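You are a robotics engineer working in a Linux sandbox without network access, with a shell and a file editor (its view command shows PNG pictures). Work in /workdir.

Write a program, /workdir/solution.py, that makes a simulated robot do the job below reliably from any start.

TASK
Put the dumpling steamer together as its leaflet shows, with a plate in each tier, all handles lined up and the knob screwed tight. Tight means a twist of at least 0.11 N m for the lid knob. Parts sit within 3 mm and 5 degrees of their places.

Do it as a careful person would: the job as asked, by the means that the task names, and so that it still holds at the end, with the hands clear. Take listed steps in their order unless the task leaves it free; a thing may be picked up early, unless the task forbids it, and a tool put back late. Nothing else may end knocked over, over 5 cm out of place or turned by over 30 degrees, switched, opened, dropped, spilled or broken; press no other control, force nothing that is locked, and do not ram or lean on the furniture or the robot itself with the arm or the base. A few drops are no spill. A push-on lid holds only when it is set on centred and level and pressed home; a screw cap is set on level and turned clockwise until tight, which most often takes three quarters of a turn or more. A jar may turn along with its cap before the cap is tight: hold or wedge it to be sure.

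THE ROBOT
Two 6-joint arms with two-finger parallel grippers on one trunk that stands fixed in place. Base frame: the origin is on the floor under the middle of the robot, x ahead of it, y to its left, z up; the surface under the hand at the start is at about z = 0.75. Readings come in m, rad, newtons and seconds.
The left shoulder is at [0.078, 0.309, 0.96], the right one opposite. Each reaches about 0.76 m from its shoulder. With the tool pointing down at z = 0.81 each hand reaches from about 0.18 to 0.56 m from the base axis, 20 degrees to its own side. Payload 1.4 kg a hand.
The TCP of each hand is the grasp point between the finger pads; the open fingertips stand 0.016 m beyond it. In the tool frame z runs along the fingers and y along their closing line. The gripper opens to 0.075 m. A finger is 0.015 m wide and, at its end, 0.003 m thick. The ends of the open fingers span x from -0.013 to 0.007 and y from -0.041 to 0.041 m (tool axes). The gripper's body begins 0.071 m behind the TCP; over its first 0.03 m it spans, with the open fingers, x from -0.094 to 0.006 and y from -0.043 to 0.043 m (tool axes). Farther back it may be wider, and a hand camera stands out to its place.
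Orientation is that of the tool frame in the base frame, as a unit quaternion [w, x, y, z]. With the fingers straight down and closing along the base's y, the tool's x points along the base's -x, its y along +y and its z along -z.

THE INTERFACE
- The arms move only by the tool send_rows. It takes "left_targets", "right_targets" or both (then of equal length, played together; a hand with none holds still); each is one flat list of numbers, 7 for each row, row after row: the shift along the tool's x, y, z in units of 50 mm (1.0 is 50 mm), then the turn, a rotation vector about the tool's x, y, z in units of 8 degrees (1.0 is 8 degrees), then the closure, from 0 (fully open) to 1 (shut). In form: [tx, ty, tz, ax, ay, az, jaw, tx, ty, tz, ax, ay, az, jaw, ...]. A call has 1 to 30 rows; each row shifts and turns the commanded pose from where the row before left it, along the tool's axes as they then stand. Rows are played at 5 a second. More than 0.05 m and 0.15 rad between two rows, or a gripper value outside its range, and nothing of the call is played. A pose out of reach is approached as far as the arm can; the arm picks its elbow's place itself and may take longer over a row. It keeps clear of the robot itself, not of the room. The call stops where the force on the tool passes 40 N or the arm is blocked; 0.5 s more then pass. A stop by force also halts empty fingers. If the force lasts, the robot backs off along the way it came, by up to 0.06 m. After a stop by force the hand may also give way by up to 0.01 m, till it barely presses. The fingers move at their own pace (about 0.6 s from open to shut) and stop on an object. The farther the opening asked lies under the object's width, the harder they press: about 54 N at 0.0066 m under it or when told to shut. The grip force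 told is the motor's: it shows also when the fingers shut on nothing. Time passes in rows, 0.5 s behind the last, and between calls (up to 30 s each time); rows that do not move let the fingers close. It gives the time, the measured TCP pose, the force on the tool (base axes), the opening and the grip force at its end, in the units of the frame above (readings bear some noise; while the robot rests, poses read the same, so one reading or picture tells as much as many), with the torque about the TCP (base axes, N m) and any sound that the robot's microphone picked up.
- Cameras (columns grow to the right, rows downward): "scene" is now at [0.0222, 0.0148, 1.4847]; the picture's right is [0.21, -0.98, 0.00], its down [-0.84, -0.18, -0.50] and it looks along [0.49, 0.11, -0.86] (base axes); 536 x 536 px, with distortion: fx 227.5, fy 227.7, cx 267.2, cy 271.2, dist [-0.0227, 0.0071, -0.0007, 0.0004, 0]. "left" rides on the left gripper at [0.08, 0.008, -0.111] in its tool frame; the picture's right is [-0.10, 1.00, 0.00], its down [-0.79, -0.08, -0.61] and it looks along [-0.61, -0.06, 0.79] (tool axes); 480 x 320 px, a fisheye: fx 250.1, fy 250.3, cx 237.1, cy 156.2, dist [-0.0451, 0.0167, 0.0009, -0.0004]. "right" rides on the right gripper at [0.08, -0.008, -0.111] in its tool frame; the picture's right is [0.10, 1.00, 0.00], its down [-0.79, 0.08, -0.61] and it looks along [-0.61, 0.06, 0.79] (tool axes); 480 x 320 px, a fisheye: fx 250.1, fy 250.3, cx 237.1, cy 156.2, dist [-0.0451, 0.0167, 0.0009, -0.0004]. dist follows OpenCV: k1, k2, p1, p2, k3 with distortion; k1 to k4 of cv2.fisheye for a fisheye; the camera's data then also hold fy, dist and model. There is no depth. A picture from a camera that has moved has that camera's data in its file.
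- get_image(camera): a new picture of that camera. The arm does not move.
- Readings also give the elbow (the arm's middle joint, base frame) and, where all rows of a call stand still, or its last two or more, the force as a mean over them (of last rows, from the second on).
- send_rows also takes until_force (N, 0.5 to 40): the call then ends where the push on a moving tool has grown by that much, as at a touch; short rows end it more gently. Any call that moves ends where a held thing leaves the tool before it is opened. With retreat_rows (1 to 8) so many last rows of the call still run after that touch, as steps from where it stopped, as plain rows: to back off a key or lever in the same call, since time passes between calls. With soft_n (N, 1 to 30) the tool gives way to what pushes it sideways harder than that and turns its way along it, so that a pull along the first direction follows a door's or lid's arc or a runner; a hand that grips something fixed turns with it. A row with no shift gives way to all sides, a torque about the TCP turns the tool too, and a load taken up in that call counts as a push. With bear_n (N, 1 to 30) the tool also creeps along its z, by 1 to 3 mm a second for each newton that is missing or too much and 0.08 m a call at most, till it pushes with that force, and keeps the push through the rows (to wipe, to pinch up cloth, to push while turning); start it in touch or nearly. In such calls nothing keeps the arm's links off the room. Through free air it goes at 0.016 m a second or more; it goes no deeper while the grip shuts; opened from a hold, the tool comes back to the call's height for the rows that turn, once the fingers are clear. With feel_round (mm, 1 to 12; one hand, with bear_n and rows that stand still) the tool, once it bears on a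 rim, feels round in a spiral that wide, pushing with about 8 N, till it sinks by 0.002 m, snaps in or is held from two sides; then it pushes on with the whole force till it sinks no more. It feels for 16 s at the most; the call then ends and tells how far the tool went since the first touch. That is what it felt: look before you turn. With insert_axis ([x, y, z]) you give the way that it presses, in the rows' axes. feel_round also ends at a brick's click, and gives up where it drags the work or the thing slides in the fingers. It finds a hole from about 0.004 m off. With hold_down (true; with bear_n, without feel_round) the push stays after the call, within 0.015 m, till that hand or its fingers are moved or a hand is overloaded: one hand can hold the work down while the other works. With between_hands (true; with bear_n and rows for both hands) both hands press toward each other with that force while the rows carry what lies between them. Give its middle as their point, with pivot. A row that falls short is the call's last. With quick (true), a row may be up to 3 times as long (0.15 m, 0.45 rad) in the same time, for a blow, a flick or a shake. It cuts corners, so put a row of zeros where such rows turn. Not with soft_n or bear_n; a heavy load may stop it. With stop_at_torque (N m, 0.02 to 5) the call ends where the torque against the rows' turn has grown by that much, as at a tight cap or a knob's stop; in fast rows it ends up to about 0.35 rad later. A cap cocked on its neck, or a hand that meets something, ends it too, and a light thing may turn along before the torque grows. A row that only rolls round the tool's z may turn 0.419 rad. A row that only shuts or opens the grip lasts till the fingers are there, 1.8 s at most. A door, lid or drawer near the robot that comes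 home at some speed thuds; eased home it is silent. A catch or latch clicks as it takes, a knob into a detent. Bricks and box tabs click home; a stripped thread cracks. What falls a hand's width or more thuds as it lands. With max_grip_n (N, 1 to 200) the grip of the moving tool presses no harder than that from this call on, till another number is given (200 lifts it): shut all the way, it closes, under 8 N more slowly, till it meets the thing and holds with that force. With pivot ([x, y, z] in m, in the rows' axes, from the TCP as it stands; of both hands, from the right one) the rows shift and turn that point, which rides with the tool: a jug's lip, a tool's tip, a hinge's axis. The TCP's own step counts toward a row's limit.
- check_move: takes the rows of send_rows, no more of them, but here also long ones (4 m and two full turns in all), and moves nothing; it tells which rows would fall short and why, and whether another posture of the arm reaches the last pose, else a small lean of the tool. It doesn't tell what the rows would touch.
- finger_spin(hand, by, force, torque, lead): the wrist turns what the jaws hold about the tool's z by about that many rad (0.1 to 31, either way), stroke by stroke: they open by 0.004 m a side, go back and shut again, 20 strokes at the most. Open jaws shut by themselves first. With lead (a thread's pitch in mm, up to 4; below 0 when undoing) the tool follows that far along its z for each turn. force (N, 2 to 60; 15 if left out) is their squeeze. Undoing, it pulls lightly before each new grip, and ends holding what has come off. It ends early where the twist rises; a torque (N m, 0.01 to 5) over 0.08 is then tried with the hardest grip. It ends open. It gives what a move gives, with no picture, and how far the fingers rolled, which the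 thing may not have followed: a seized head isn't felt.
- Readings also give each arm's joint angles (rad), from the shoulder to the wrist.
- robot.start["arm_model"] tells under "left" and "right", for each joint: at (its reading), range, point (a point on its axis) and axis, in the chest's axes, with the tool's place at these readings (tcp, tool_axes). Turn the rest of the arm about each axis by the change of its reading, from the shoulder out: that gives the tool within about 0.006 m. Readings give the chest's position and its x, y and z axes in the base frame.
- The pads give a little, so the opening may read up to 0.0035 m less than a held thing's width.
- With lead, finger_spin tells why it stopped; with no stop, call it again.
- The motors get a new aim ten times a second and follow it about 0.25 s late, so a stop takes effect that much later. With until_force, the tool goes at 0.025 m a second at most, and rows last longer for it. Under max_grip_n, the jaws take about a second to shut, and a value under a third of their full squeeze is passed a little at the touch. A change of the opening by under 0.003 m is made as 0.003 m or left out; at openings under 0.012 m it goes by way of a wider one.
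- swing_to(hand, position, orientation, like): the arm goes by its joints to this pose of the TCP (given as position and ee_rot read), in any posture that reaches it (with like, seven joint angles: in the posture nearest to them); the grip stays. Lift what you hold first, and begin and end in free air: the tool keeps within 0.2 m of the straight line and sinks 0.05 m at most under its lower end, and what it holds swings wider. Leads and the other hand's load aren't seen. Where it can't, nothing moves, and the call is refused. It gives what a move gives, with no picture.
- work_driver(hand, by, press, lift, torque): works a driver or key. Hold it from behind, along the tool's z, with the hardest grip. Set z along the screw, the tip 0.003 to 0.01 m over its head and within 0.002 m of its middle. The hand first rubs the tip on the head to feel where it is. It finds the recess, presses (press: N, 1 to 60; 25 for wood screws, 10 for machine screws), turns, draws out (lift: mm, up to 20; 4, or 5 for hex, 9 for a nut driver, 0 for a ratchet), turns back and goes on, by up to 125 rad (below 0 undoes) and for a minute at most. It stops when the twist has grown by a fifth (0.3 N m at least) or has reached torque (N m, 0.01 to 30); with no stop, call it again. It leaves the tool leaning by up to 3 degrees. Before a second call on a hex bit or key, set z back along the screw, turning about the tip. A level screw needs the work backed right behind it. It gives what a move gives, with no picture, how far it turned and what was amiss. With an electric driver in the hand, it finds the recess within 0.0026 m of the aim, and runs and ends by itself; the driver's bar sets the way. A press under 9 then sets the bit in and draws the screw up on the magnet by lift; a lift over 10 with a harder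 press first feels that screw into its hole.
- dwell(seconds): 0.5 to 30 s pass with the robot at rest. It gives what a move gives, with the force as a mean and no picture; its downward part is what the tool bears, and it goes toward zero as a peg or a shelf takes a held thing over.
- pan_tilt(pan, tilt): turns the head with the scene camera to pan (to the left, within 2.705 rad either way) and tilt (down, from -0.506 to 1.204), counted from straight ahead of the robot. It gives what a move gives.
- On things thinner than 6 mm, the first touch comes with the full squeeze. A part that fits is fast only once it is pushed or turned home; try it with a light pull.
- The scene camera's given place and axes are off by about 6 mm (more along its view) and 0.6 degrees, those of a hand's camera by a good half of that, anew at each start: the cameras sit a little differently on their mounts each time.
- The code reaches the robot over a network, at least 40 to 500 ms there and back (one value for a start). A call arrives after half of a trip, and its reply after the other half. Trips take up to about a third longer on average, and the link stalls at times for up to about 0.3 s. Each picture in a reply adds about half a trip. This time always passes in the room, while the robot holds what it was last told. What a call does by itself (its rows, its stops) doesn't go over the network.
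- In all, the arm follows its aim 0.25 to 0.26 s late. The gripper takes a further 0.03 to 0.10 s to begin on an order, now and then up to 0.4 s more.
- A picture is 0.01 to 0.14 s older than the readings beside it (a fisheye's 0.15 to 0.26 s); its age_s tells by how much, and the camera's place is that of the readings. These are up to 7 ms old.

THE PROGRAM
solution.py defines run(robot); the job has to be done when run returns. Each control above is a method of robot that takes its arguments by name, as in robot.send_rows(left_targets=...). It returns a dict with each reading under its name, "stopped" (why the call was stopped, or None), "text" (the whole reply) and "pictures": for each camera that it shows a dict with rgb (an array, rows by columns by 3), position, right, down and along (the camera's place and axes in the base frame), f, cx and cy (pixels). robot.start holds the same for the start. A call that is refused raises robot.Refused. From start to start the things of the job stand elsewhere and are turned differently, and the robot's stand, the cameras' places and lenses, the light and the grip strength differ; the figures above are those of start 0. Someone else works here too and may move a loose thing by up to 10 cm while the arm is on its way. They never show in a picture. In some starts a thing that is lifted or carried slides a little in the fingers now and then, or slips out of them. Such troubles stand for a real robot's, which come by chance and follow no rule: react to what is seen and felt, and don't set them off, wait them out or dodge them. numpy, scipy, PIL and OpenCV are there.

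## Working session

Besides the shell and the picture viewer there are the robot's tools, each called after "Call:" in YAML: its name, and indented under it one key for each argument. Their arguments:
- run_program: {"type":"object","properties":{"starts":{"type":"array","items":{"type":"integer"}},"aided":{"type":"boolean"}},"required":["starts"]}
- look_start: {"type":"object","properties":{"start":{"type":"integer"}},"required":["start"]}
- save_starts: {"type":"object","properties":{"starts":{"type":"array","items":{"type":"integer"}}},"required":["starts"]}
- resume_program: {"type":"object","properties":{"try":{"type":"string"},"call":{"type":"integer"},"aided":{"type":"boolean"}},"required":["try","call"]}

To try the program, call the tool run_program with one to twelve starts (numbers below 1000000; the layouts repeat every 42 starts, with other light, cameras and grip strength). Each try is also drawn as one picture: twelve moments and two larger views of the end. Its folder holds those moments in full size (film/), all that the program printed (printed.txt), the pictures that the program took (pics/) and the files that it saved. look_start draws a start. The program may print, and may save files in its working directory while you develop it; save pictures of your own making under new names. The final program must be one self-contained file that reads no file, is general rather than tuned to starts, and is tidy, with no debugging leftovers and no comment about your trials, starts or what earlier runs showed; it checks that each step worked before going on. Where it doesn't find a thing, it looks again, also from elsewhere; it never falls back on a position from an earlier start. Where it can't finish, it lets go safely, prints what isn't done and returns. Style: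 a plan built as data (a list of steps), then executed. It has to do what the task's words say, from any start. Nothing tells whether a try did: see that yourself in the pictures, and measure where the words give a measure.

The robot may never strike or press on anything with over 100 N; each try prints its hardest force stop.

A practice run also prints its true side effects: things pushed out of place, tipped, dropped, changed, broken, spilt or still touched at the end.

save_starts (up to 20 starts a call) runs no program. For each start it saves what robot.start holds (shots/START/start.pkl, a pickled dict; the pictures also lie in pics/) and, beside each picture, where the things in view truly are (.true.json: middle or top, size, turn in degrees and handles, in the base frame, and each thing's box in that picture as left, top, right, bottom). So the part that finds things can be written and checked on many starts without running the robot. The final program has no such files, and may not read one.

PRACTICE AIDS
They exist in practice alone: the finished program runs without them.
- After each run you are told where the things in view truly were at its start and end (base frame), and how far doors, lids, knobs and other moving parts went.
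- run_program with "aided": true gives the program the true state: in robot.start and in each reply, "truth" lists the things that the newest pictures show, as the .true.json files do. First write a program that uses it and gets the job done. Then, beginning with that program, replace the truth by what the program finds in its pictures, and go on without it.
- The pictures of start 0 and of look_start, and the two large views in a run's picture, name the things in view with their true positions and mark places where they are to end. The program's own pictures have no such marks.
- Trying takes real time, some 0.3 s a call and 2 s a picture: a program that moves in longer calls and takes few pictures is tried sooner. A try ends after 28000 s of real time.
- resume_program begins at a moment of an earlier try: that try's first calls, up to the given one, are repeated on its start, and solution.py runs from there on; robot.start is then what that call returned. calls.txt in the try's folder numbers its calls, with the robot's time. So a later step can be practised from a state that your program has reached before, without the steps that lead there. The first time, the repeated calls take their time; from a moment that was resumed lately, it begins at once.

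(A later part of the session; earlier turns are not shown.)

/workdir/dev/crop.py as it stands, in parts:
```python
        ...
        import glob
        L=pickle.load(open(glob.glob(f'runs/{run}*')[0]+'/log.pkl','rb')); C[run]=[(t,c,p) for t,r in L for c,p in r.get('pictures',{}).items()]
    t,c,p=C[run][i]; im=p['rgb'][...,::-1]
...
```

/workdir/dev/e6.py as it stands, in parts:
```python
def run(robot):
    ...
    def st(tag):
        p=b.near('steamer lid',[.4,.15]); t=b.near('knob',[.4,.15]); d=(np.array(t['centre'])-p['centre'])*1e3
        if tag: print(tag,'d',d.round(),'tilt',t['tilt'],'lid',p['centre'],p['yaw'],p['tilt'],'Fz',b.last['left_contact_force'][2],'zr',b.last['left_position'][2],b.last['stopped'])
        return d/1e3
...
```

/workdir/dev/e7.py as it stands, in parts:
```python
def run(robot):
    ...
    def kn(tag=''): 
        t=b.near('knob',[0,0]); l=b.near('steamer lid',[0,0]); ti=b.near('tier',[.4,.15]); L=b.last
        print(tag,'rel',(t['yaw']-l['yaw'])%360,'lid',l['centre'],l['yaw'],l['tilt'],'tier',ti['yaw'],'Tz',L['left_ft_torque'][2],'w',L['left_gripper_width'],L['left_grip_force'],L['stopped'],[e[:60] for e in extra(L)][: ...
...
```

View /tmp/a.png

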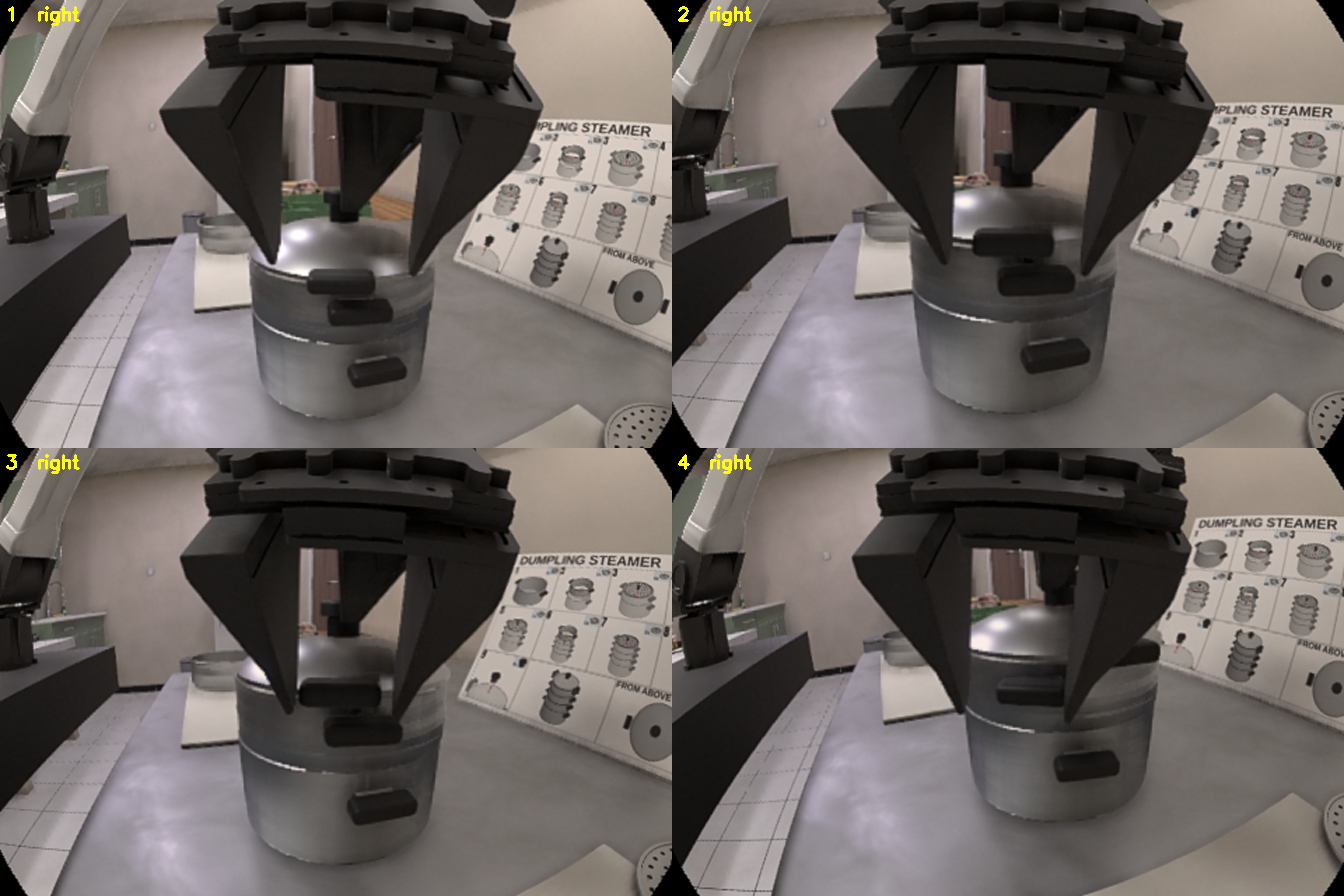

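```bash
mkdir -p /workdir/src; cd /workdir; cat > src/a_geo.py <<'E'
import itertools
from dataclasses import dataclass, field

import cv2
import numpy as np
from scipy.spatial.transform import Rotation

MM = 1e-3
DEG = np.pi / 180
UP = np.array([0., 0., 1.])


# ---------------------------------------------------------------- geometry

def rot(vector):
    return Rotation.from_rotvec(vector).as_matrix()


def rotvec(R):
    return Rotation.from_matrix(R).as_rotvec()


def frame(p=(0, 0, 0), R=np.eye(3)):
    T = np.eye(4)
    T[:3, :3], T[:3, 3] = R, p
    return T


def level(p, yaw=0.):
    return frame(p, rot(UP * yaw))


def inverse(T):
    return frame(-T[:3, :3].T @ T[:3, 3], T[:3, :3].T)


def apply(T, points):
    return np.asarray(points) @ T[:3, :3].T + T[:3, 3]


def shifted(T, step):
    return frame(T[:3, 3] + step, T[:3, :3])


def turned(T, vector, centre):
    R = rot(vector)
    return frame(centre + R @ (T[:3, 3] - centre), R @ T[:3, :3])


def unit(v):
    return v / (np.linalg.norm(v, axis=-1, keepdims=True) + 1e-12)


def heading(angle):
    return np.array([np.cos(angle), np.sin(angle), 0.])


def yaw_of(T):
    return np.arctan2(T[1, 0] - T[0, 1], T[0, 0] + T[1, 1])


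def tilt_of(T):
    return np.arccos(np.clip(T[2, 2], -1, 1))


def wrap(angle, period=2 * np.pi):
    return (angle + period / 2) % period - period / 2


def apart(A, B):
    """Level distance between two frames."""
    return np.linalg.norm(A[:2, 3] - B[:2, 3])


def ring(r, z, n=72):
    a = np.arange(n) * 2 * np.pi / n
    return np.stack([r * np.cos(a), r * np.sin(a), np.full(n, z)], -1)


def lathe(profile, n=32):
    """Points of a turned body; the profile is (radius, height) in mm."""
    return np.vstack([ring(r, z, n) for r, z in profile]) * MM


def rounded_box(centre, half, radius):
    """Points of a box with rounded edges, given in mm."""
    corners = np.array(list(itertools.product((-1, 1), repeat=3)))
    bulge = unit(np.array(list(itertools.product((0, .5, 1), repeat=3)))[1:])
    points = corners[:, None] * (np.array(half) - radius + radius * bulge)
    return (points.reshape(-1, 3) + centre) * MM
E
cat > src/b_shapes.py <<'E'


# ---------------------------------------------------------------- the parts

@dataclass
class Shape:
    """A part about the middle of its underside: z is its axis, x runs through its handles."""
    radius: float
    height: float
    rings: list = field(default_factory=list)    # visible circles: radius, height, weight
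    walls: list = field(default_factory=list)    # tubes: radius, from, to
    discs: list = field(default_factory=list)    # flat rings: inner radius, outer radius, height
    blacks: list = field(default_factory=list)   # convex black bodies, as points
    steels: list = field(default_factory=list)   # convex bright bodies that only hide others
    handle_z: float = 0.


def handles(z, D):
    return dict(handle_z=z * MM,
                blacks=[rounded_box((s * (94 - D['ha']), 0, z), (D['ha'], D['hb'], D['hc']), D['hr']) for s in (1, -1)],
                steels=[rounded_box((s * 76, 0, z), (D['ba'], D['bb'], D['bc']), .3) for s in (1, -1)])

DIM = dict(ha=7, hb=18, hc=4.5, hr=3, ba=5, bb=12, bc=2.5, pz=56, tz=40, lz=16, ro=72, ri=69.5, rz=0., fr=68, li=65, lo=69.5, lez=12, lz0=10, fi=65,
           lr=72, lrz=11.5, pr=67, prz=2, pri=64, capr=7, shr=5.5, capz=20, kr=16, kz=14, kn=11, kt=23)

def make_shapes(D):
  return {
    'pot': Shape(72 * MM, 70 * MM,
                 rings=[(D['ro'], 70 - D['rz'], 1), (D['ri'], 70 - D['rz'], 1), (72, 1, .3)],
                 walls=[(71, 0, 69)], discs=[(0, 71, 2)], **handles(D['pz'], D)),
    'tier': Shape(72 * MM, 52 * MM,
                  rings=[(D['ro'], 52 - D['rz'], 1), (D['ri'], 52 - D['rz'], 1), (D['li'], D['lez'], .7), (D['lo'], D['lez'], .3), (72, D['lz0'], .4), (D['fi'], 0, .5)],
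                  walls=[(71, 11, 51), (66.5, 1, 11)], discs=[(66, 71, 11)], **handles(D['tz'], D)),
    'lid': Shape(72 * MM, 44 * MM,
                 rings=[(D['lr'], D['lrz'], 1)],
                 walls=[(66.5, 1, 10)], discs=[(0, 71, 11), (0, 60, 18), (0, 45, 24), (0, 25, 29)], **handles(D['lz'], D)),
    'plate': Shape(67 * MM, 25 * MM,
                   rings=[(D['pr'], D['prz'], 1)], discs=[(0, 66, 1)],
                   blacks=[lathe([(D['capr'], D['capz']), (D['capr'], 24.5)]), lathe([(D['shr'], 4), (D['shr'], 20)])]),
    'knob': Shape(16 * MM, 24 * MM,
                  blacks=[lathe([(D['kr'], D['kz']), (D['kr'], D['kt']), (8, 24)]), lathe([(D['kn'], 0), (D['kn'], 14)])]),
  }
SHAPES = make_shapes(DIM)


@dataclass(eq=False)
class Part:
    kind: str
    T: np.ndarray

    @property
    def shape(self):
        return SHAPES[self.kind]

    @property
    def p(self):
        return self.T[:3, 3]
E
cat > src/c_vision.py <<'E'


# ---------------------------------------------------------------- pictures

class View:
    """One picture and its camera; T is the camera's frame and is corrected by fitting."""

    def __init__(self, picture):
        u, _, v = np.linalg.svd(np.array([picture[k] for k in ('right', 'down', 'along')], float).T)
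        self.T = frame(picture['position'], u @ v)
        self.f = np.array([picture['f'], picture['fy']])
        self.c = np.array([picture['cx'], picture['cy']])
        self.k = picture['dist']
        self.fisheye = picture['model'] == 'fisheye'
        self.rgb = picture['rgb']
        self.grey = cv2.GaussianBlur(self.rgb.astype(np.float32).mean(2), (0, 0), .6)
        self.bright = cv2.GaussianBlur(self.grey, (0, 0), 2) + .25 * np.median(self.grey)
        self.slope = np.dstack([cv2.Scharr(self.grey, -1, 1, 0), cv2.Scharr(self.grey, -1, 0, 1)]) / 32
        self.noise = np.percentile(np.abs(self.slope), 40) * 1.6
        self.open = np.zeros(self.grey.shape, np.uint8)
        self.open[3:-3, 3:-3] = 1
        if self.fisheye:
            rows, columns = np.indices(self.grey.shape)
            self.open[np.hypot(columns - self.c[0], rows - self.c[1]) > 252] = 0
        self.pivot = np.zeros(3)
        self.sigma = np.array([6 * MM] * 3 + [.6 * DEG] * 3)

    def lens(self, X):
        """Pixels of points given in the camera's frame."""
        k = self.k
        if self.fisheye:
            r = np.hypot(X[..., 0], X[..., 1]) + 1e-12
            t = np.arctan2(r, X[..., 2])
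            t2 = t * t
            return X[..., :2] * (t * (1 + t2 * (k[0] + t2 * (k[1] + t2 * (k[2] + t2 * k[3])))) / r)[..., None] * self.f + self.c
        depth = np.maximum(X[..., 2], .01)
        x, y = X[..., 0] / depth, X[..., 1] / depth
        r2 = x * x + y * y
        g = 1 + r2 * (k[0] + r2 * (k[1] + r2 * k[4]))
        return np.stack([x * g + 2 * k[2] * x * y + k[3] * (r2 + 2 * x * x),
                         y * g + k[2] * (r2 + 2 * y * y) + 2 * k[3] * x * y], -1) * self.f + self.c

    def project(self, points):
        return self.lens((points - self.T[:3, 3]) @ self.T[:3, :3])

    def shows(self, pixels):
        return sample(self.open, pixels, cv2.INTER_NEAREST) > 0

    def blank(self, points, margin):
        """Leaves out the part of the picture that a convex body covers."""
        hull = cv2.convexHull(np.clip(self.project(points), -2000, 2000).round().astype(np.int32))
        cv2.fillConvexPoly(self.open, hull, 0)
        cv2.polylines(self.open, [hull], True, 0, 2 * margin + 1)


def sample(image, pixels, how=cv2.INTER_LINEAR):
    """The image's values at pixels of any array shape."""
    flat = np.asarray(pixels, np.float32).reshape(-1, 2)
    n = len(flat)
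    grid = np.zeros((n // 1024 + 1, 1024, 2), np.float32)
    grid.reshape(-1, 2)[:n] = flat
    values = cv2.remap(image, grid, None, how).reshape(-1, *image.shape[2:])[:n]
    return values.reshape(pixels.shape[:-1] + image.shape[2:])


class Outline:
    """The silhouette of a convex body, seen from a point."""

    def __init__(self, points, eye):
        self.eye, self.middle = eye, points.mean(0)
        w = unit(self.middle - eye)
        u = unit(np.cross(w, [.6, .64, .48]))
        self.axes = np.array([u, np.cross(w, u), w])
        flat = self.flatten(points)
        order = cv2.convexHull((flat * 1e3).astype(np.float32), returnPoints=False)[:, 0]
        self.loop, self.flat = points[np.r_[order, order[0]]], flat[np.r_[order, order[0]]]

    def flatten(self, points):
        X = (points - self.eye) @ self.axes.T
        return X[:, :2] / np.maximum(X[:, 2:], 1e-3)

    def covers(self, points, margin):
        sides = unit(np.diff(self.flat, axis=0))
        normals = np.stack([sides[:, 1], -sides[:, 0]], -1)
        return (self.flatten(points) @ normals.T - (self.flat[:-1] * normals).sum(1)).max(1) < margin

    def hides(self, points, margin):
        return self.covers(points, margin) & ((points - self.middle) @ self.axes[2] > 0)

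    def samples(self, n):
        """Evenly spaced points and the steps between them, such that the outside lies on the left."""
        way = np.r_[0, np.cumsum(np.linalg.norm(np.diff(self.flat, axis=0), axis=1))]
        at = (np.arange(n)[:, None] + [0, -.2, .2]) % n * way[-1] / n
        X = np.stack([np.interp(at, way, self.loop[:, i]) for i in range(3)], -1)
        return X[:, 0], (X[:, 2] - X[:, 1]) * 2.5


class Sight:
    """One part as seen from one point, in the part's own frame."""

    def __init__(self, part, eye):
        self.part, self.into = part, inverse(part.T)
        self.eye = apply(self.into, eye)
        self.blacks = [Outline(b, self.eye) for b in part.shape.blacks]
        self.steels = [Outline(b, self.eye) for b in part.shape.steels]

    def hides(self, points, margin, but=None):
        eye, rays = self.eye, points - self.eye
        end = 1 - 3 * MM / np.linalg.norm(rays, axis=1)
        hidden = np.zeros(len(points), bool)
        a, b = (rays[:, :2] ** 2).sum(1) + 1e-12, rays[:, :2] @ eye[:2]
        for r, low, high in np.array(self.part.shape.walls) * MM:
            square = b * b - a * (eye[:2] @ eye[:2] - r * r)
            for sign in (-1, 1):
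                t = (sign * np.sqrt(np.abs(square)) - b) / a
                z = eye[2] + t * rays[:, 2]
                hidden |= (square > 0) & (t > 0) & (t < end) & (z > low) & (z < high)
        for inner, outer, z in np.array(self.part.shape.discs) * MM:
            t = (z - eye[2]) / (rays[:, 2] + 1e-12)
            r = np.linalg.norm(eye[:2] + t[:, None] * rays[:, :2], axis=1)
            hidden |= (t > 0) & (t < end) & (r > inner) & (r < outer)
        for body in self.blacks:
            if body is not but:
                hidden |= body.covers(points, margin) if but else body.hides(points, margin)
        for body in self.steels:
            hidden |= body.hides(points, 0) if but is None else body.covers(points, margin)
        return hidden

    def edges(self, margin):
        """Rows of point (3), step to the next point (3), weight, black or not and group; in the room's frame."""
        shape, out = self.part.shape, []

        def add(points, steps, weight, body=None):
            rows = np.c_[points, steps, np.tile([weight, body is not None, len(out)], (len(points), 1))]
            out.append(rows[~self.hides(points, margin, body)])

        for r, z, weight in shape.rings:
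            points = ring(r, z) * MM
            add(points, np.cross(UP, points) * 2 * np.pi / len(points), weight)
        for body in self.blacks:
            add(*body.samples(32), 1.5, body)
        for r, low, high in np.array(shape.walls[:1]) * MM:
            away = np.linalg.norm(self.eye[:2])
            if away > 1.1 * r and high - low > 20 * MM:
                heights = np.arange(low + 3 * MM, high - 2 * MM, 5 * MM)
                for sign in (-1, 1):
                    side = heading(np.arctan2(self.eye[1], self.eye[0]) + sign * np.arccos(shape.radius / away))
                    add(side * shape.radius + heights[:, None] * UP, np.tile(UP * 5 * MM, (len(heights), 1)), .7)
        rows = np.vstack(out)
        rows[:, :3], rows[:, 3:6] = apply(self.part.T, rows[:, :3]), rows[:, 3:6] @ self.part.T[:3, :3].T
        return rows


class Edges:
    """The edges of one part that a view should show."""

    def __init__(self, view, sight, others, masked=True):
        margin = 1.5 / view.f[0]
        rows = sight.edges(margin)
        for other in others:
            if other is not sight and len(rows):
                rows = rows[~other.hides(apply(other.into, rows[:, :3]), margin)]
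        pixels = view.project(rows[:, :3])
        if masked:
            keep = view.shows(pixels)
            rows, pixels = rows[keep], pixels[keep]
        steps = (view.project(rows[:, :3] + rows[:, 3:6] * .1) - pixels) * 10
        self.view, self.points, self.pixels, self.along = view, rows[:, :3], pixels, unit(steps)
        self.normal = np.stack([self.along[:, 1], -self.along[:, 0]], -1)
        self.length = np.linalg.norm(steps, axis=1)
        self.weight = rows[:, 6] * np.minimum(self.length / 4, 1)
        self.black, self.group = rows[:, 7] > 0, rows[:, 8]

    def match(self, spread):
        """For each point: how far the picture's edge lies along its normal, and how sure that is (0 to 1)."""
        view = self.view
        offsets = np.arange(-2.5 * spread - .5, 2.5 * spread + .6, .5)
        line = self.pixels[:, None] + self.normal[:, None] * offsets[:, None]
        reach = self.along[:, None] * np.minimum(self.length * .35, 2.5)[:, None, None]
        slope = sum(sample(view.slope, line + s * reach) for s in (-1, 0, 1)) / 3
        across = (slope * self.normal[:, None]).sum(-1)
        across = np.where(self.black[:, None], across, np.abs(across))
        clean = across - .7 * np.abs((slope * self.along[:, None]).sum(-1)) - view.noise
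        contrast = clean / (sample(view.bright, line) + 1)
        strength = np.clip(np.where(self.black[:, None], (contrast - .02) / .09, contrast / .035), 0, 1)
        before, here, after = across[:, :-2], across[:, 1:-1], across[:, 2:]
        peak = (here > before) & (here >= after) & view.shows(line[:, 1:-1])
        where = offsets[1:-1] + peak * .25 * (before - after) / np.minimum(before - 2 * here + after, -1e-6)
        belief = peak * strength[:, 1:-1] * np.exp(-.5 * (where / spread) ** 2)
        pull = belief ** 2
        return (pull * where).sum(1) / (pull.sum(1) + 1e-9), belief.max(1, initial=0)

    def sensitivity(self):
        """Pixels along the normal for each metre that a point moves."""
        moved = self.view.project(self.points[:, None] + np.eye(3) * 1e-5)
        return ((moved - self.pixels[:, None]) * self.normal[:, None]).sum(-1) * 1e5


def edges_of(view, parts, around=(), masked=True):
    sights = [Sight(part, view.T[:3, 3]) for part in [*parts, *around]]
    return [Edges(view, sight, sights, masked) for sight in sights[:len(parts)]]


def refine(views, groups, spreads, around=(), priors=None):
    """Corrects cameras and parts together, so that the models' edges meet those in the pictures.

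    groups: (parts, sigma) for each set of parts that moves as one; sigma tells how far it may lie from
    where it is believed: three shifts and three turns in the room's axes. priors: the believed frames,
    if they are not the present ones. Returns the covariance of all corrections."""
    parts = [part for members, _ in groups for part in members]
    owner = [len(views) + g for g, (members, _) in enumerate(groups) for _ in members]
    bodies = [[view] for view in views] + [members for members, _ in groups]
    pivots = [view.pivot for view in views] + [np.zeros(3)] * len(groups)
    priors = priors or [members[0].T for members in bodies]
    firmness = 1 / np.concatenate([view.sigma for view in views] + [sigma for _, sigma in groups]) ** 2
    for spread in spreads:
        centres = [apply(members[0].T, pivot) for members, pivot in zip(bodies, pivots)]
        strayed = np.concatenate([np.r_[centre - apply(prior, pivot), rotvec(members[0].T[:3, :3] @ prior[:3, :3].T)]
                                  for members, centre, prior, pivot in zip(bodies, centres, priors, pivots)])
        H, g = np.diag(firmness), -firmness * strayed
        for v, view in enumerate(views):
            for edges, b in zip(edges_of(view, parts, around), owner):
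                offset, belief = edges.match(spread)
                G = edges.sensitivity()
                J = np.zeros((len(G), len(g)))
                for body, sign in ((v, -1), (b, 1)):
                    J[:, 6 * body:6 * body + 6] = sign * np.c_[G, np.cross(edges.points - centres[body], G)]
                weight = edges.weight * belief / (spread * spread + 1)
                H += J.T @ (J * weight[:, None])
                g += J.T @ (offset * weight)
        for members, centre, step in zip(bodies, centres, np.linalg.solve(H, g).reshape(-1, 6)):
            for member in members:
                member.T = shifted(turned(member.T, step[3:], centre), step[:3])
    return np.linalg.inv(H)


def support(view, parts, around=(), spread=.8):
    """For each part: the weight of its edges that the picture confirms and that it should show; steel, black."""
    out = []
    for edges in edges_of(view, parts, around):
        found = edges.match(spread)[1] * edges.weight
        out.append([[found[which].sum(), edges.weight[which].sum()] for which in (~edges.black, edges.black)])
    return np.array(out)
E
cat > dev/vt.py <<'E'
import sys,pickle,glob,json
for f in sorted(glob.glob('/workdir/src/[a-c]_*.py')): exec(open(f).read())
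np.set_printoptions(precision=2, suppress=True, linewidth=200)
KIND={'steamer pot':'pot','steamer tier':'tier','steamer lid':'lid','perforated plate':'plate','lid knob':'knob'}
def true_parts(things):
    out=[]
    for t in things:
        if t['name'] in KIND:
            k=KIND[t['name']]; p=Part(k,level(np.array(t['centre'])-UP*SHAPES[k].height/2,t['yaw']*DEG)); p.tilt=t['tilt']; out.append(p)
    return out
def pics(run):
    L=pickle.load(open(glob.glob(f'/workdir/runs/{run}*')[0]+'/log.pkl','rb')); out=[]; last={}
    for t,r in L:
        last={**last,**r}
        for c,p in r.get('pictures',{}).items(): out.append((t,c,p,last))
    return out
def draw(view,parts,around=(),sc=3,box=None,spread=.8):
    im=cv2.resize((255*(view.rgb[...,::-1]/255.)**.8).astype(np.uint8),None,fx=sc,fy=sc,interpolation=cv2.INTER_CUBIC)
    m=cv2.resize(view.open,None,fx=sc,fy=sc,interpolation=cv2.INTER_NEAREST); im[cv2.Canny(m*255,50,100)>0]=(255,128,0)
    for e in edges_of(view,parts,around):
        o,b=e.match(spread)
        for q,a,bb in zip(e.pixels,e.along,b):
            q=(q+.5)*sc-.5; cv2.line(im,tuple(((q-a*sc*.6)*16).astype(int)),tuple(((q+a*sc*.6)*16).astype(int)),(0,255,0) if bb>.4 else (0,0,255),1,cv2.LINE_AA,4)
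    return np.ascontiguousarray(im[::-1,::-1]) if view.fisheye else im
def mont(ims,cols,name='/tmp/a.png'):
    ims=list(ims)
    while len(ims)%cols: ims.append(ims[0]*0)
    cv2.imwrite(name,np.vstack([np.hstack(ims[i:i+cols]) for i in range(0,len(ims),cols)]))
def quat_R(q): return Rotation.from_quat([q[1],q[2],q[3],q[0]]).as_matrix()
def toolT(r,h): return frame(r[h+'_position'],quat_R(r[h+'_ee_rot']))
E
cat > /tmp/t1.py <<'E'
exec(open('/workdir/dev/vt.py').read())
# finger geometry: overlay guess
ims=[]
def finger(w,s):
    pts=[(-13,0,16),(7,0,16),(-13,3,16),(7,3,16),(-60,0,-71),(0,0,-71),(-60,32,-71),(0,32,-71)]
    return np.array([(x,s*(y+w/2),z) for x,y,z in pts])*MM
for run,i in (('003',13),('004',26),('004',12),('004',25)):
    t,c,p,r=pics(run)[i]; v=View(p); T=toolT(r,c); print(c,(inverse(T)@v.T)[:3].round(4).tolist())
    im=cv2.resize((255*(v.rgb[...,::-1]/255.)**.5).astype(np.uint8),None,fx=2,fy=2,interpolation=cv2.INTER_CUBIC)
    for h in ('left','right'):
      T=toolT(r,h); w=r[h+'_gripper_width']*1e3
      for s in (1,-1):
        for q in v.project(apply(T,finger(w,s))): cv2.circle(im,tuple(((q+.5)*2).astype(int)),3,(0,0,255),-1)
    ims.append(im[::-1,::-1])
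mont(ims,2)
E
python3 /tmp/t1.py
```

```text
right [[0.0972, -0.7866, -0.6098, 0.0788], [0.9953, 0.0771, 0.0591, -0.0082], [0.0005, -0.6127, 0.7904, -0.1109]]
left [[-0.0925, -0.7869, -0.6101, 0.0818], [0.9957, -0.0735, -0.0561, 0.0076], [-0.0007, -0.6127, 0.7903, -0.1103]]
right [[0.0978, -0.7873, -0.6087, 0.0802], [0.9952, 0.0777, 0.0594, -0.0086], [0.0006, -0.6116, 0.7912, -0.1105]]
right [[0.1, -0.7857, -0.6104, 0.0799], [0.995, 0.08, 0.06, -0.0094], [0.0018, -0.6134, 0.7898, -0.1103]]
```

View /tmp/a.png

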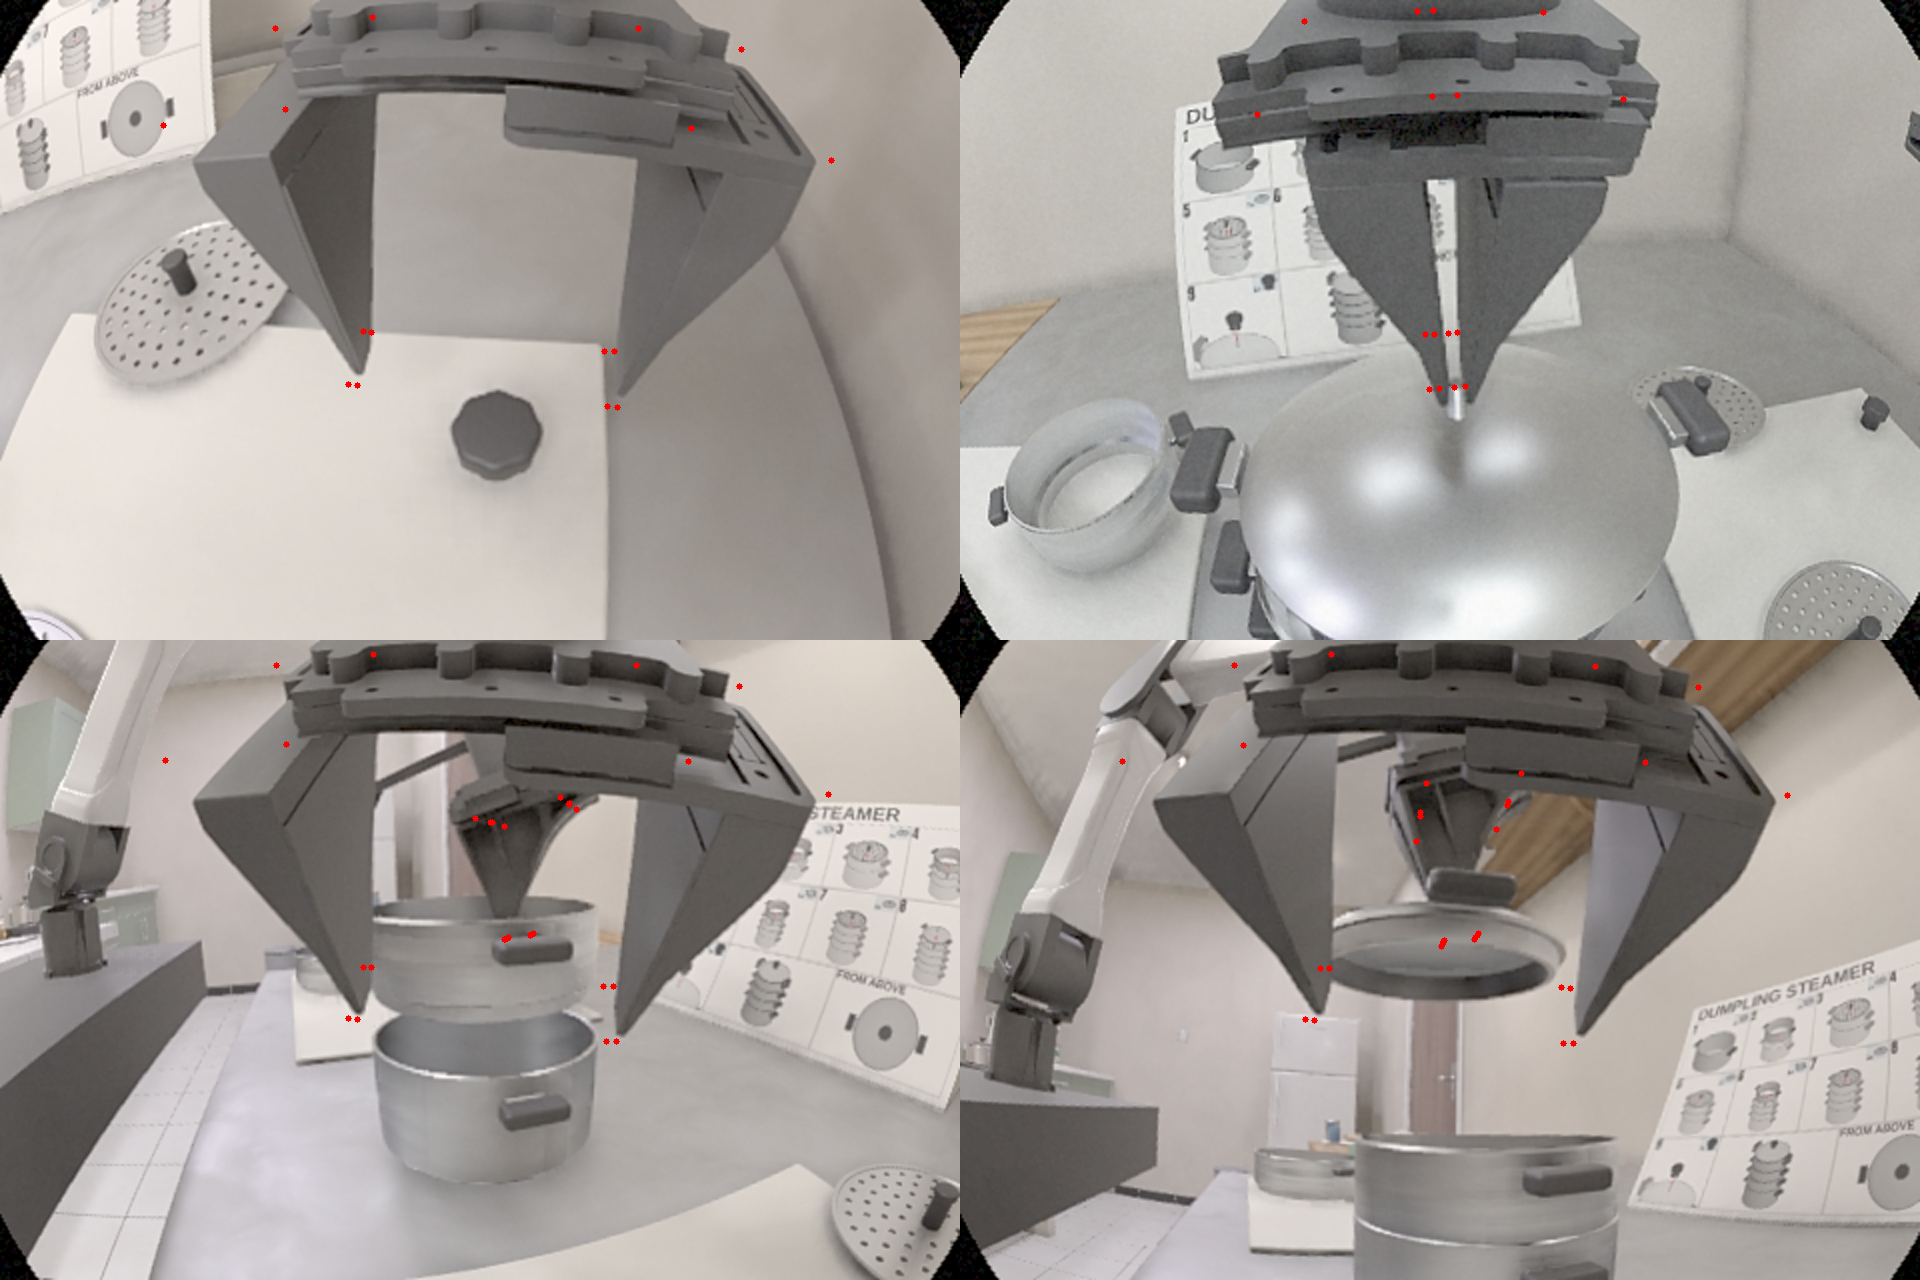

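```bash
cd /workdir; cat > /tmp/t2.py <<'E'
exec(open('/workdir/dev/vt.py').read())
S=[pickle.load(open(f'/workdir/shots/{i}/start.pkl','rb')) for i in range(40)]
ims=[]
for h in ('left','right'):
    M=np.array([inverse(toolT(s,h))@View(s['pictures'][h]).T for s in S]); print(h,M.mean(0)[:3].round(4).tolist(),(M.std(0)[:3,3]*1e3), np.std([[s['pictures'][h][k] for k in('f','cx','cy')] for s in S],0))
    # align by the fingers, then average
    G=[np.log(s['pictures'][h]['rgb'].astype(np.float32).mean(2)+10) for s in S]
    D=np.array([(g<np.median(g[190:,150:330])+.45).astype(np.float32) for g in G]); m=D.mean(0)
    A=[];Ws=[]
    for g,d in zip(G,D):
        W=np.eye(2,3,dtype=np.float32); mask=cv2.dilate((m>.8).astype(np.uint8),np.ones((31,31)))
        try: cv2.findTransformECC(m,d,W,cv2.MOTION_AFFINE,(3,60,1e-4),mask,5)
        except Exception as e: continue
        Ws.append((g,W))
    Wm=np.vstack([np.mean([W for g,W in Ws],0),[0,0,1]])
    A=[cv2.warpAffine(g,W@np.linalg.inv(Wm),(480,320),flags=cv2.INTER_LINEAR|cv2.WARP_INVERSE_MAP) for g,W in Ws]
    a=np.median(A,0); a=np.clip((a-3)/2.3,0,1)*255
    im=cv2.cvtColor(cv2.resize(a[::-1,::-1][:230,70:430].astype(np.uint8),None,fx=2.5,fy=2.5,interpolation=cv2.INTER_CUBIC),cv2.COLOR_GRAY2BGR)
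    ims.append(im)
mont(ims,2)
E
python3 /tmp/t2.py
```

```text
left [[-0.0978, -0.7869, -0.6092, 0.0804], [0.9952, -0.077, -0.0603, 0.0079], [0.0005, -0.6122, 0.7907, -0.1103]] [0.75 0.63 0.2 ] [0. 0. 0.]
right [[0.0972, -0.787, -0.6092, 0.0804], [0.9953, 0.0771, 0.0592, -0.0078], [0.0004, -0.6121, 0.7908, -0.1108]] [0.68 0.58 0.27] [0. 0. 0.]
```

View /tmp/a.png

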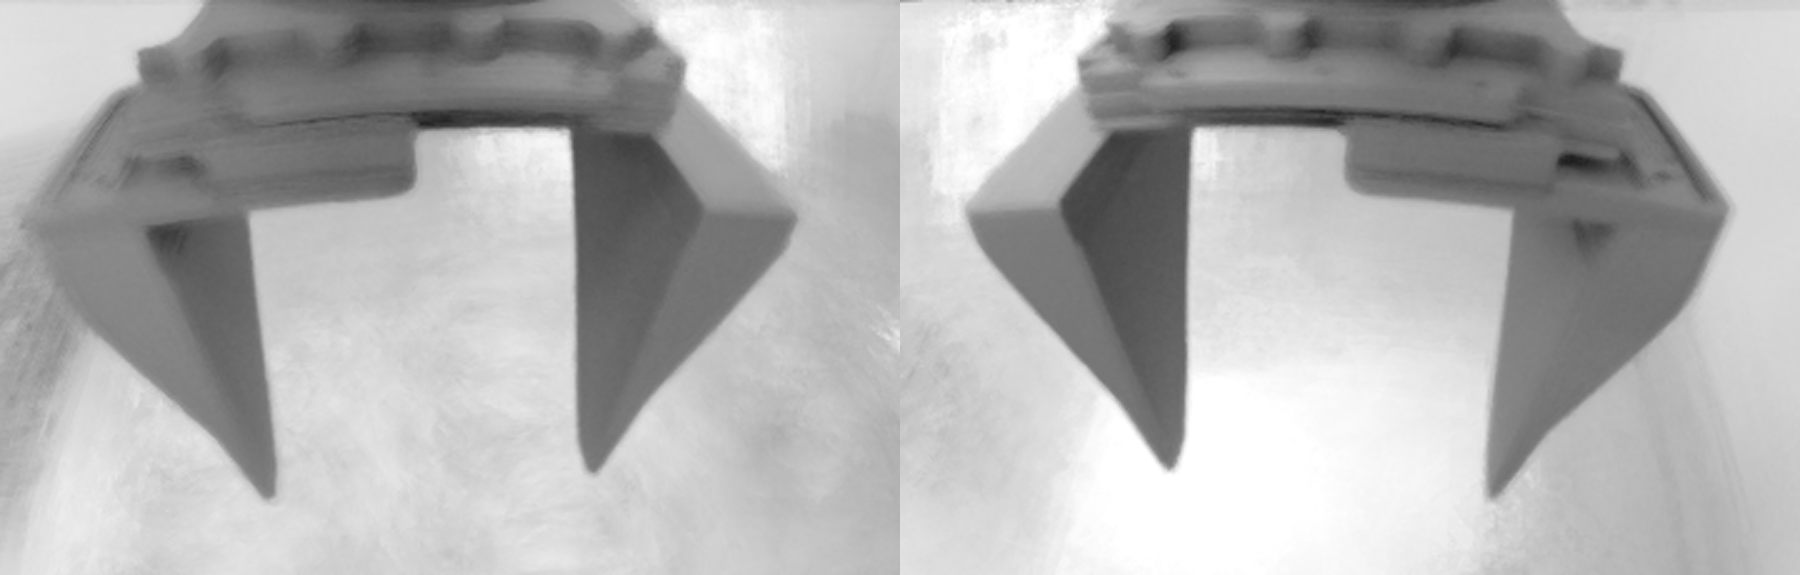

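```bash
cd /workdir; cat > /tmp/t3.py <<'E'
exec(open('/workdir/dev/vt.py').read())
from scipy.optimize import least_squares
s=pickle.load(open('/workdir/shots/0/start.pkl','rb')); v=View(s['pictures']['right'])
u,_,w=np.linalg.svd([[0.0975,-0.787,-0.6092],[0.9953,0.077,0.0597],[0,-0.6122,0.7908]]); v.T=frame([.0804,-.0079,-.1106],u@w); print(rotvec(v.T[:3,:3]).tolist())
def px(a): return np.array([479-((a[0]-900+.5)/2.5-.5+70),319-((a[1]+.5)/2.5-.5)])
for n,a,b in (('tip',(1171,470),(1493,498)),('A',(967,207),(1731,208)),('C',(1060,205),(1648,215))):
    r=least_squares(lambda X:np.r_[v.project(X*MM)-px(a),v.project(X*[1,-1,1]*MM)-px(b)],[0,40,0.]); print(n,r.x,r.fun)
for y,L in ((37.5,[(1192,135),(1189,250),(1187,350),(1185,435),(1177,462),(1060,205),(1070,235),(1163,455)]),(-37.5,[(1513,212),(1502,320),(1490,440),(1487,485),(1648,215),(1600,300),(1497,490)])):
    for a in L:
        r=least_squares(lambda X:v.project(np.array([X[0],y,X[1]])*MM)-px(a),[0,0.]); print(y,a,r.x)
for x in (0,4):
  for y,L in ((1,[(967,207),(972,235),(1030,298),(1080,352),(1120,400),(1160,460)]),(-1,[(1731,208),(1712,255),(1688,305),(1620,365),(1548,425),(1500,492)])):
    for a in L:
        r=least_squares(lambda X:v.project(np.array([x,X[0],X[1]])*MM)-px(a),[40*y,0.]); print('x',x,a,r.x)
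E
python3 /tmp/t3.py
```

```text
[-0.5335682483907854, -0.4838148185617905, 1.4154510455194302]
tip [ 1.53 41.27 23.47] [ 0.02 -0.2  -0.01  0.2 ]
A [  1.09  64.6  -63.42] [ 1.03  8.69  1.83 -7.85]
C [-35.42  69.35 -37.15] [ 0.33  5.23  0.91 -4.9 ]
37.5 (1192, 135) [-48.43 -44.13]
37.5 (1189, 250) [-33.79 -20.05]
37.5 (1187, 350) [-19.31   0.01]
37.5 (1185, 435) [-5.01 16.19]
37.5 (1177, 462) [ 3.45 15.78]
37.5 (1060, 205) [ 13.13 -65.66]
37.5 (1070, 235) [ 12.99 -60.02]
37.5 (1163, 455) [8.36 5.3 ]
-37.5 (1513, 212) [-37.67 -34.26]
-37.5 (1502, 320) [-24.36 -12.77]
-37.5 (1490, 440) [-5.25  8.27]
-37.5 (1487, 485) [ 3.94 13.72]
-37.5 (1648, 215) [ 24.1  -76.58]
-37.5 (1600, 300) [ 20.01 -59.76]
-37.5 (1497, 490) [10.81  4.37]
x 0 (967, 207) [ 67.   -57.94]
x 0 (972, 235) [ 68.6  -51.33]
x 0 (1030, 298) [ 60.73 -34.64]
x 0 (1080, 352) [ 53.83 -18.93]
x 0 (1120, 400) [48.56 -3.03]
x 0 (1160, 460) [44.21 21.34]
x 0 (1731, 208) [-64.61 -66.7 ]
x 0 (1712, 255) [-65.   -56.68]
x 0 (1688, 305) [-65.01 -44.76]
x 0 (1620, 365) [-56.96 -27.07]
x 0 (1548, 425) [-47.4  -6.1]
x 0 (1500, 492) [-43.09  23.12]
x 4 (967, 207) [ 63.28 -60.56]
x 4 (972, 235) [ 64.8  -54.28]
x 4 (1030, 298) [ 57.32 -38.42]
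x 4 (1080, 352) [ 50.76 -23.5 ]
x 4 (1120, 400) [45.75 -8.39]
x 4 (1160, 460) [41.61 14.78]
x 4 (1731, 208) [-61.79 -68.89]
x 4 (1712, 255) [-62.16 -59.37]
x 4 (1688, 305) [-62.17 -48.04]
x 4 (1620, 365) [-54.52 -31.23]
x 4 (1548, 425) [-45.44 -11.3 ]
x 4 (1500, 492) [-41.34  16.46]
```

```bash
cd /workdir; python3 - <<'E'
import re
s=open('src/b_shapes.py').read()
s=s.replace("    handle_z: float = 0.\n","    lines: list = field(default_factory=list)    # borders of black faces, as chains of points\n    handle_z: float = 0.\n")
s=s.replace("SHAPES = make_shapes(DIM)\n","""SHAPES = make_shapes(DIM)

# The border of an open finger as its hand's camera sees it, in the tool's frame.
FINGER_BORDER = np.array([(-43, 37.5, -39), (-29, 37.5, -16), (-16, 37.5, 0), (-4, 37.5, 15), (3.7, 37.8, 15.5),
                          (4, 41.3, 15.5), (4, 45.6, -10), (4, 51, -24), (4, 62, -48)]) * MM
SHAPES['fingers'] = Shape(0, 0, lines=[FINGER_BORDER[::-1], FINGER_BORDER * [1, -1, 1]])
""")
open('src/b_shapes.py','w').write(s)
s=open('src/c_vision.py').read()
s=s.replace("""        for r, low, high in np.array(shape.walls[:1]) * MM:""","""        for chain in shape.lines:
            for start, step in zip(chain, np.diff(chain, axis=0)):
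                n = int(np.linalg.norm(step) / (3 * MM)) + 1
                add(start + (np.arange(n)[:, None] + .5) * step / n, np.tile(step / n, (n, 1)), 1.5, chain)
        for r, low, high in np.array(shape.walls[:1]) * MM:""")
s=s.replace("body.covers(points, margin) if but else body.hides(points, margin)","body.hides(points, margin) if but is None else body.covers(points, margin)")
open('src/c_vision.py','w').write(s)
E
cat >> dev/vt.py <<'E'
MOUNT={'right':frame([.0804,-.0079,-.1106],rot([-0.53357,-0.48381,1.41545]))}
_F=np.diag([1.,-1,1,1]); MOUNT['left']=_F@MOUNT['right']@np.diag([-1.,1,1,1])
def calib(pic,h,spreads=(10,8,6,4,3,2,1.5,1,1)):
    v=View(pic); v.T=MOUNT[h].copy(); v.sigma=np.array([4*MM]*3+[.4*DEG]*3); f=Part('fingers',np.eye(4))
    refine([v],[([f],np.full(6,1e-6))],spreads); s=support(v,[f])[0,1]
    return v,f,s[0]/s[1]
E
cat > /tmp/t4.py <<'E'
exec(open('/workdir/dev/vt.py').read())
import time
S=[pickle.load(open(f'/workdir/shots/{i}/start.pkl','rb')) for i in range(40)]
print(MOUNT['left'])
B=FINGER_BORDER.copy()
for it in range(5):
    SHAPES['fingers']=Shape(0,0,lines=[B[::-1],B*[1,-1,1]])
    t=time.time(); R=[(h,*calib(s['pictures'][h],h)) for s in S for h in('left','right')]
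    D=np.array([np.r_[(v.T[:3,3]-MOUNT[h][:3,3])*1e3,rotvec(v.T[:3,:3]@MOUNT[h][:3,:3].T)/DEG,q] for h,v,f,q in R])
    print(it,round(time.time()-t,1),'mean',D[::2].mean(0),D[1::2].mean(0),'sd',D.std(0),'low q',np.sort(D[:,6])[:5])
    # refit vertices
    def model(B):
        SHAPES['fingers']=Shape(0,0,lines=[B[::-1],B*[1,-1,1]]); return [edges_of(v,[f],masked=False)[0] for h,v,f,q in R if q>.5]
    E0=model(B); M=[e.match(1.2) for e in E0]; J=[]
    for k in range(B.size):
        B2=B.copy(); B2.flat[k]+=1e-7; J.append(np.concatenate([((e2.pixels-e.pixels)*e.normal).sum(1)*1e4 for e,e2 in zip(E0,model(B2))]))
    J=np.array(J).T; r=np.concatenate([m[0] for m in M]); w=np.concatenate([m[1] for m in M])
    B=B+np.linalg.solve(J.T@(J*w[:,None])+np.eye(B.size)*30,J.T@(r*w)).reshape(-1,3)*MM
    B-=D[:,:3].mean(0)*[1,0,1]*MM
print((B*1e3).round(1).tolist())
o=np.argsort(D[:,6]); mont([draw(R[i][1],[R[i][2]],sc=2)[:450,100:860] for i in list(o[:3])+[o[40]]],2)
E
python3 /tmp/t4.py
```

```text
[[-0.1  -0.79 -0.61  0.08]
 [ 1.   -0.08 -0.06  0.01]
 [ 0.   -0.61  0.79 -0.11]
 [ 0.    0.    0.    1.  ]]
0 3.0 mean [-0.32  2.14  0.36 -0.05  0.   -0.03  0.04] [ 1.63  0.7   0.53 -0.02  0.04 -0.02  0.04] sd [3.72 5.83 1.24 0.11 0.07 0.12 0.02] low q [0.   0.   0.01 0.01 0.01]Traceback (most recent call last):
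  File "/tmp/t4.py", line 16, in <module>
    B2=B.copy(); B2.flat[k]+=1e-7; J.append(np.concatenate([((e2.pixels-e.pixels)*e.normal).sum(1)*1e4 for e,e2 in zip(E0,model(B2))]))
                                            ~~~~~~~~~~~~~~^^^^^^^^^^^^^^^^^^^^^^^^^^^^^^^^^^^^^^^^^^^^^^^^^^^^^^^^^^^^^^^^^^^^^^^^^^^^
ValueError: need at least one array to concatenate
```

```bash
cd /workdir; sed -i 's/lines=\[B\[::-1\],B\*\[1,-1,1\]\]/lines=[B,B[::-1]*[1,-1,1]]/g' /tmp/t4.py; sed -i 's/lines=\[FINGER_BORDER\[::-1\], FINGER_BORDER \* \[1, -1, 1\]\]/lines=[FINGER_BORDER, FINGER_BORDER[::-1] * [1, -1, 1]]/' src/b_shapes.py; python3 /tmp/t4.py
```

```text
[[-0.1  -0.79 -0.61  0.08]
 [ 1.   -0.08 -0.06  0.01]
 [ 0.   -0.61  0.79 -0.11]
 [ 0.    0.    0.    1.  ]]
0 3.0 mean [-1.07  0.12 -1.45  0.05 -0.14  0.05  0.83] [-0.45 -0.16 -1.49 -0.18 -0.16 -0.01  0.84] sd [2.81 2.19 3.23 0.18 0.09 0.11 0.04] low q [0.73 0.73 0.73 0.77 0.78]
1 2.9 mean [-0.38  0.14 -0.04  0.06 -0.09  0.06  0.9 ] [ 0.19 -0.23 -0.07 -0.19 -0.09 -0.04  0.91] sd [2.81 2.2  3.25 0.19 0.09 0.12 0.04] low q [0.78 0.8  0.81 0.83 0.84]
2 2.4 mean [-0.33  0.13 -0.01  0.05 -0.06  0.06  0.91] [ 0.22 -0.23 -0.05 -0.18 -0.05 -0.05  0.92] sd [2.8  2.19 3.25 0.18 0.09 0.12 0.04] low q [0.79 0.81 0.82 0.83 0.86]
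3 2.5 mean [-0.31  0.11  0.    0.04 -0.04  0.06  0.91] [ 0.24 -0.22 -0.04 -0.17 -0.03 -0.05  0.92] sd [2.8  2.19 3.25 0.18 0.09 0.12 0.04] low q [0.8  0.82 0.83 0.84 0.86]
4 2.6 mean [-0.29  0.09  0.02  0.03 -0.03  0.05  0.92] [ 0.25 -0.2  -0.03 -0.16 -0.02 -0.05  0.92] sd [2.8  2.18 3.26 0.17 0.09 0.12 0.03] low q [0.8  0.82 0.83 0.84 0.87]
[[-44.1, 38.2, -36.2], [-29.8, 38.3, -13.3], [-15.6, 37.3, 1.9], [-3.6, 37.4, 15.6], [4.9, 37.9, 16.7], [6.0, 40.2, 16.9], [5.9, 45.2, -9.8], [6.2, 50.0, -22.8], [5.6, 60.9, -47.0]]
```

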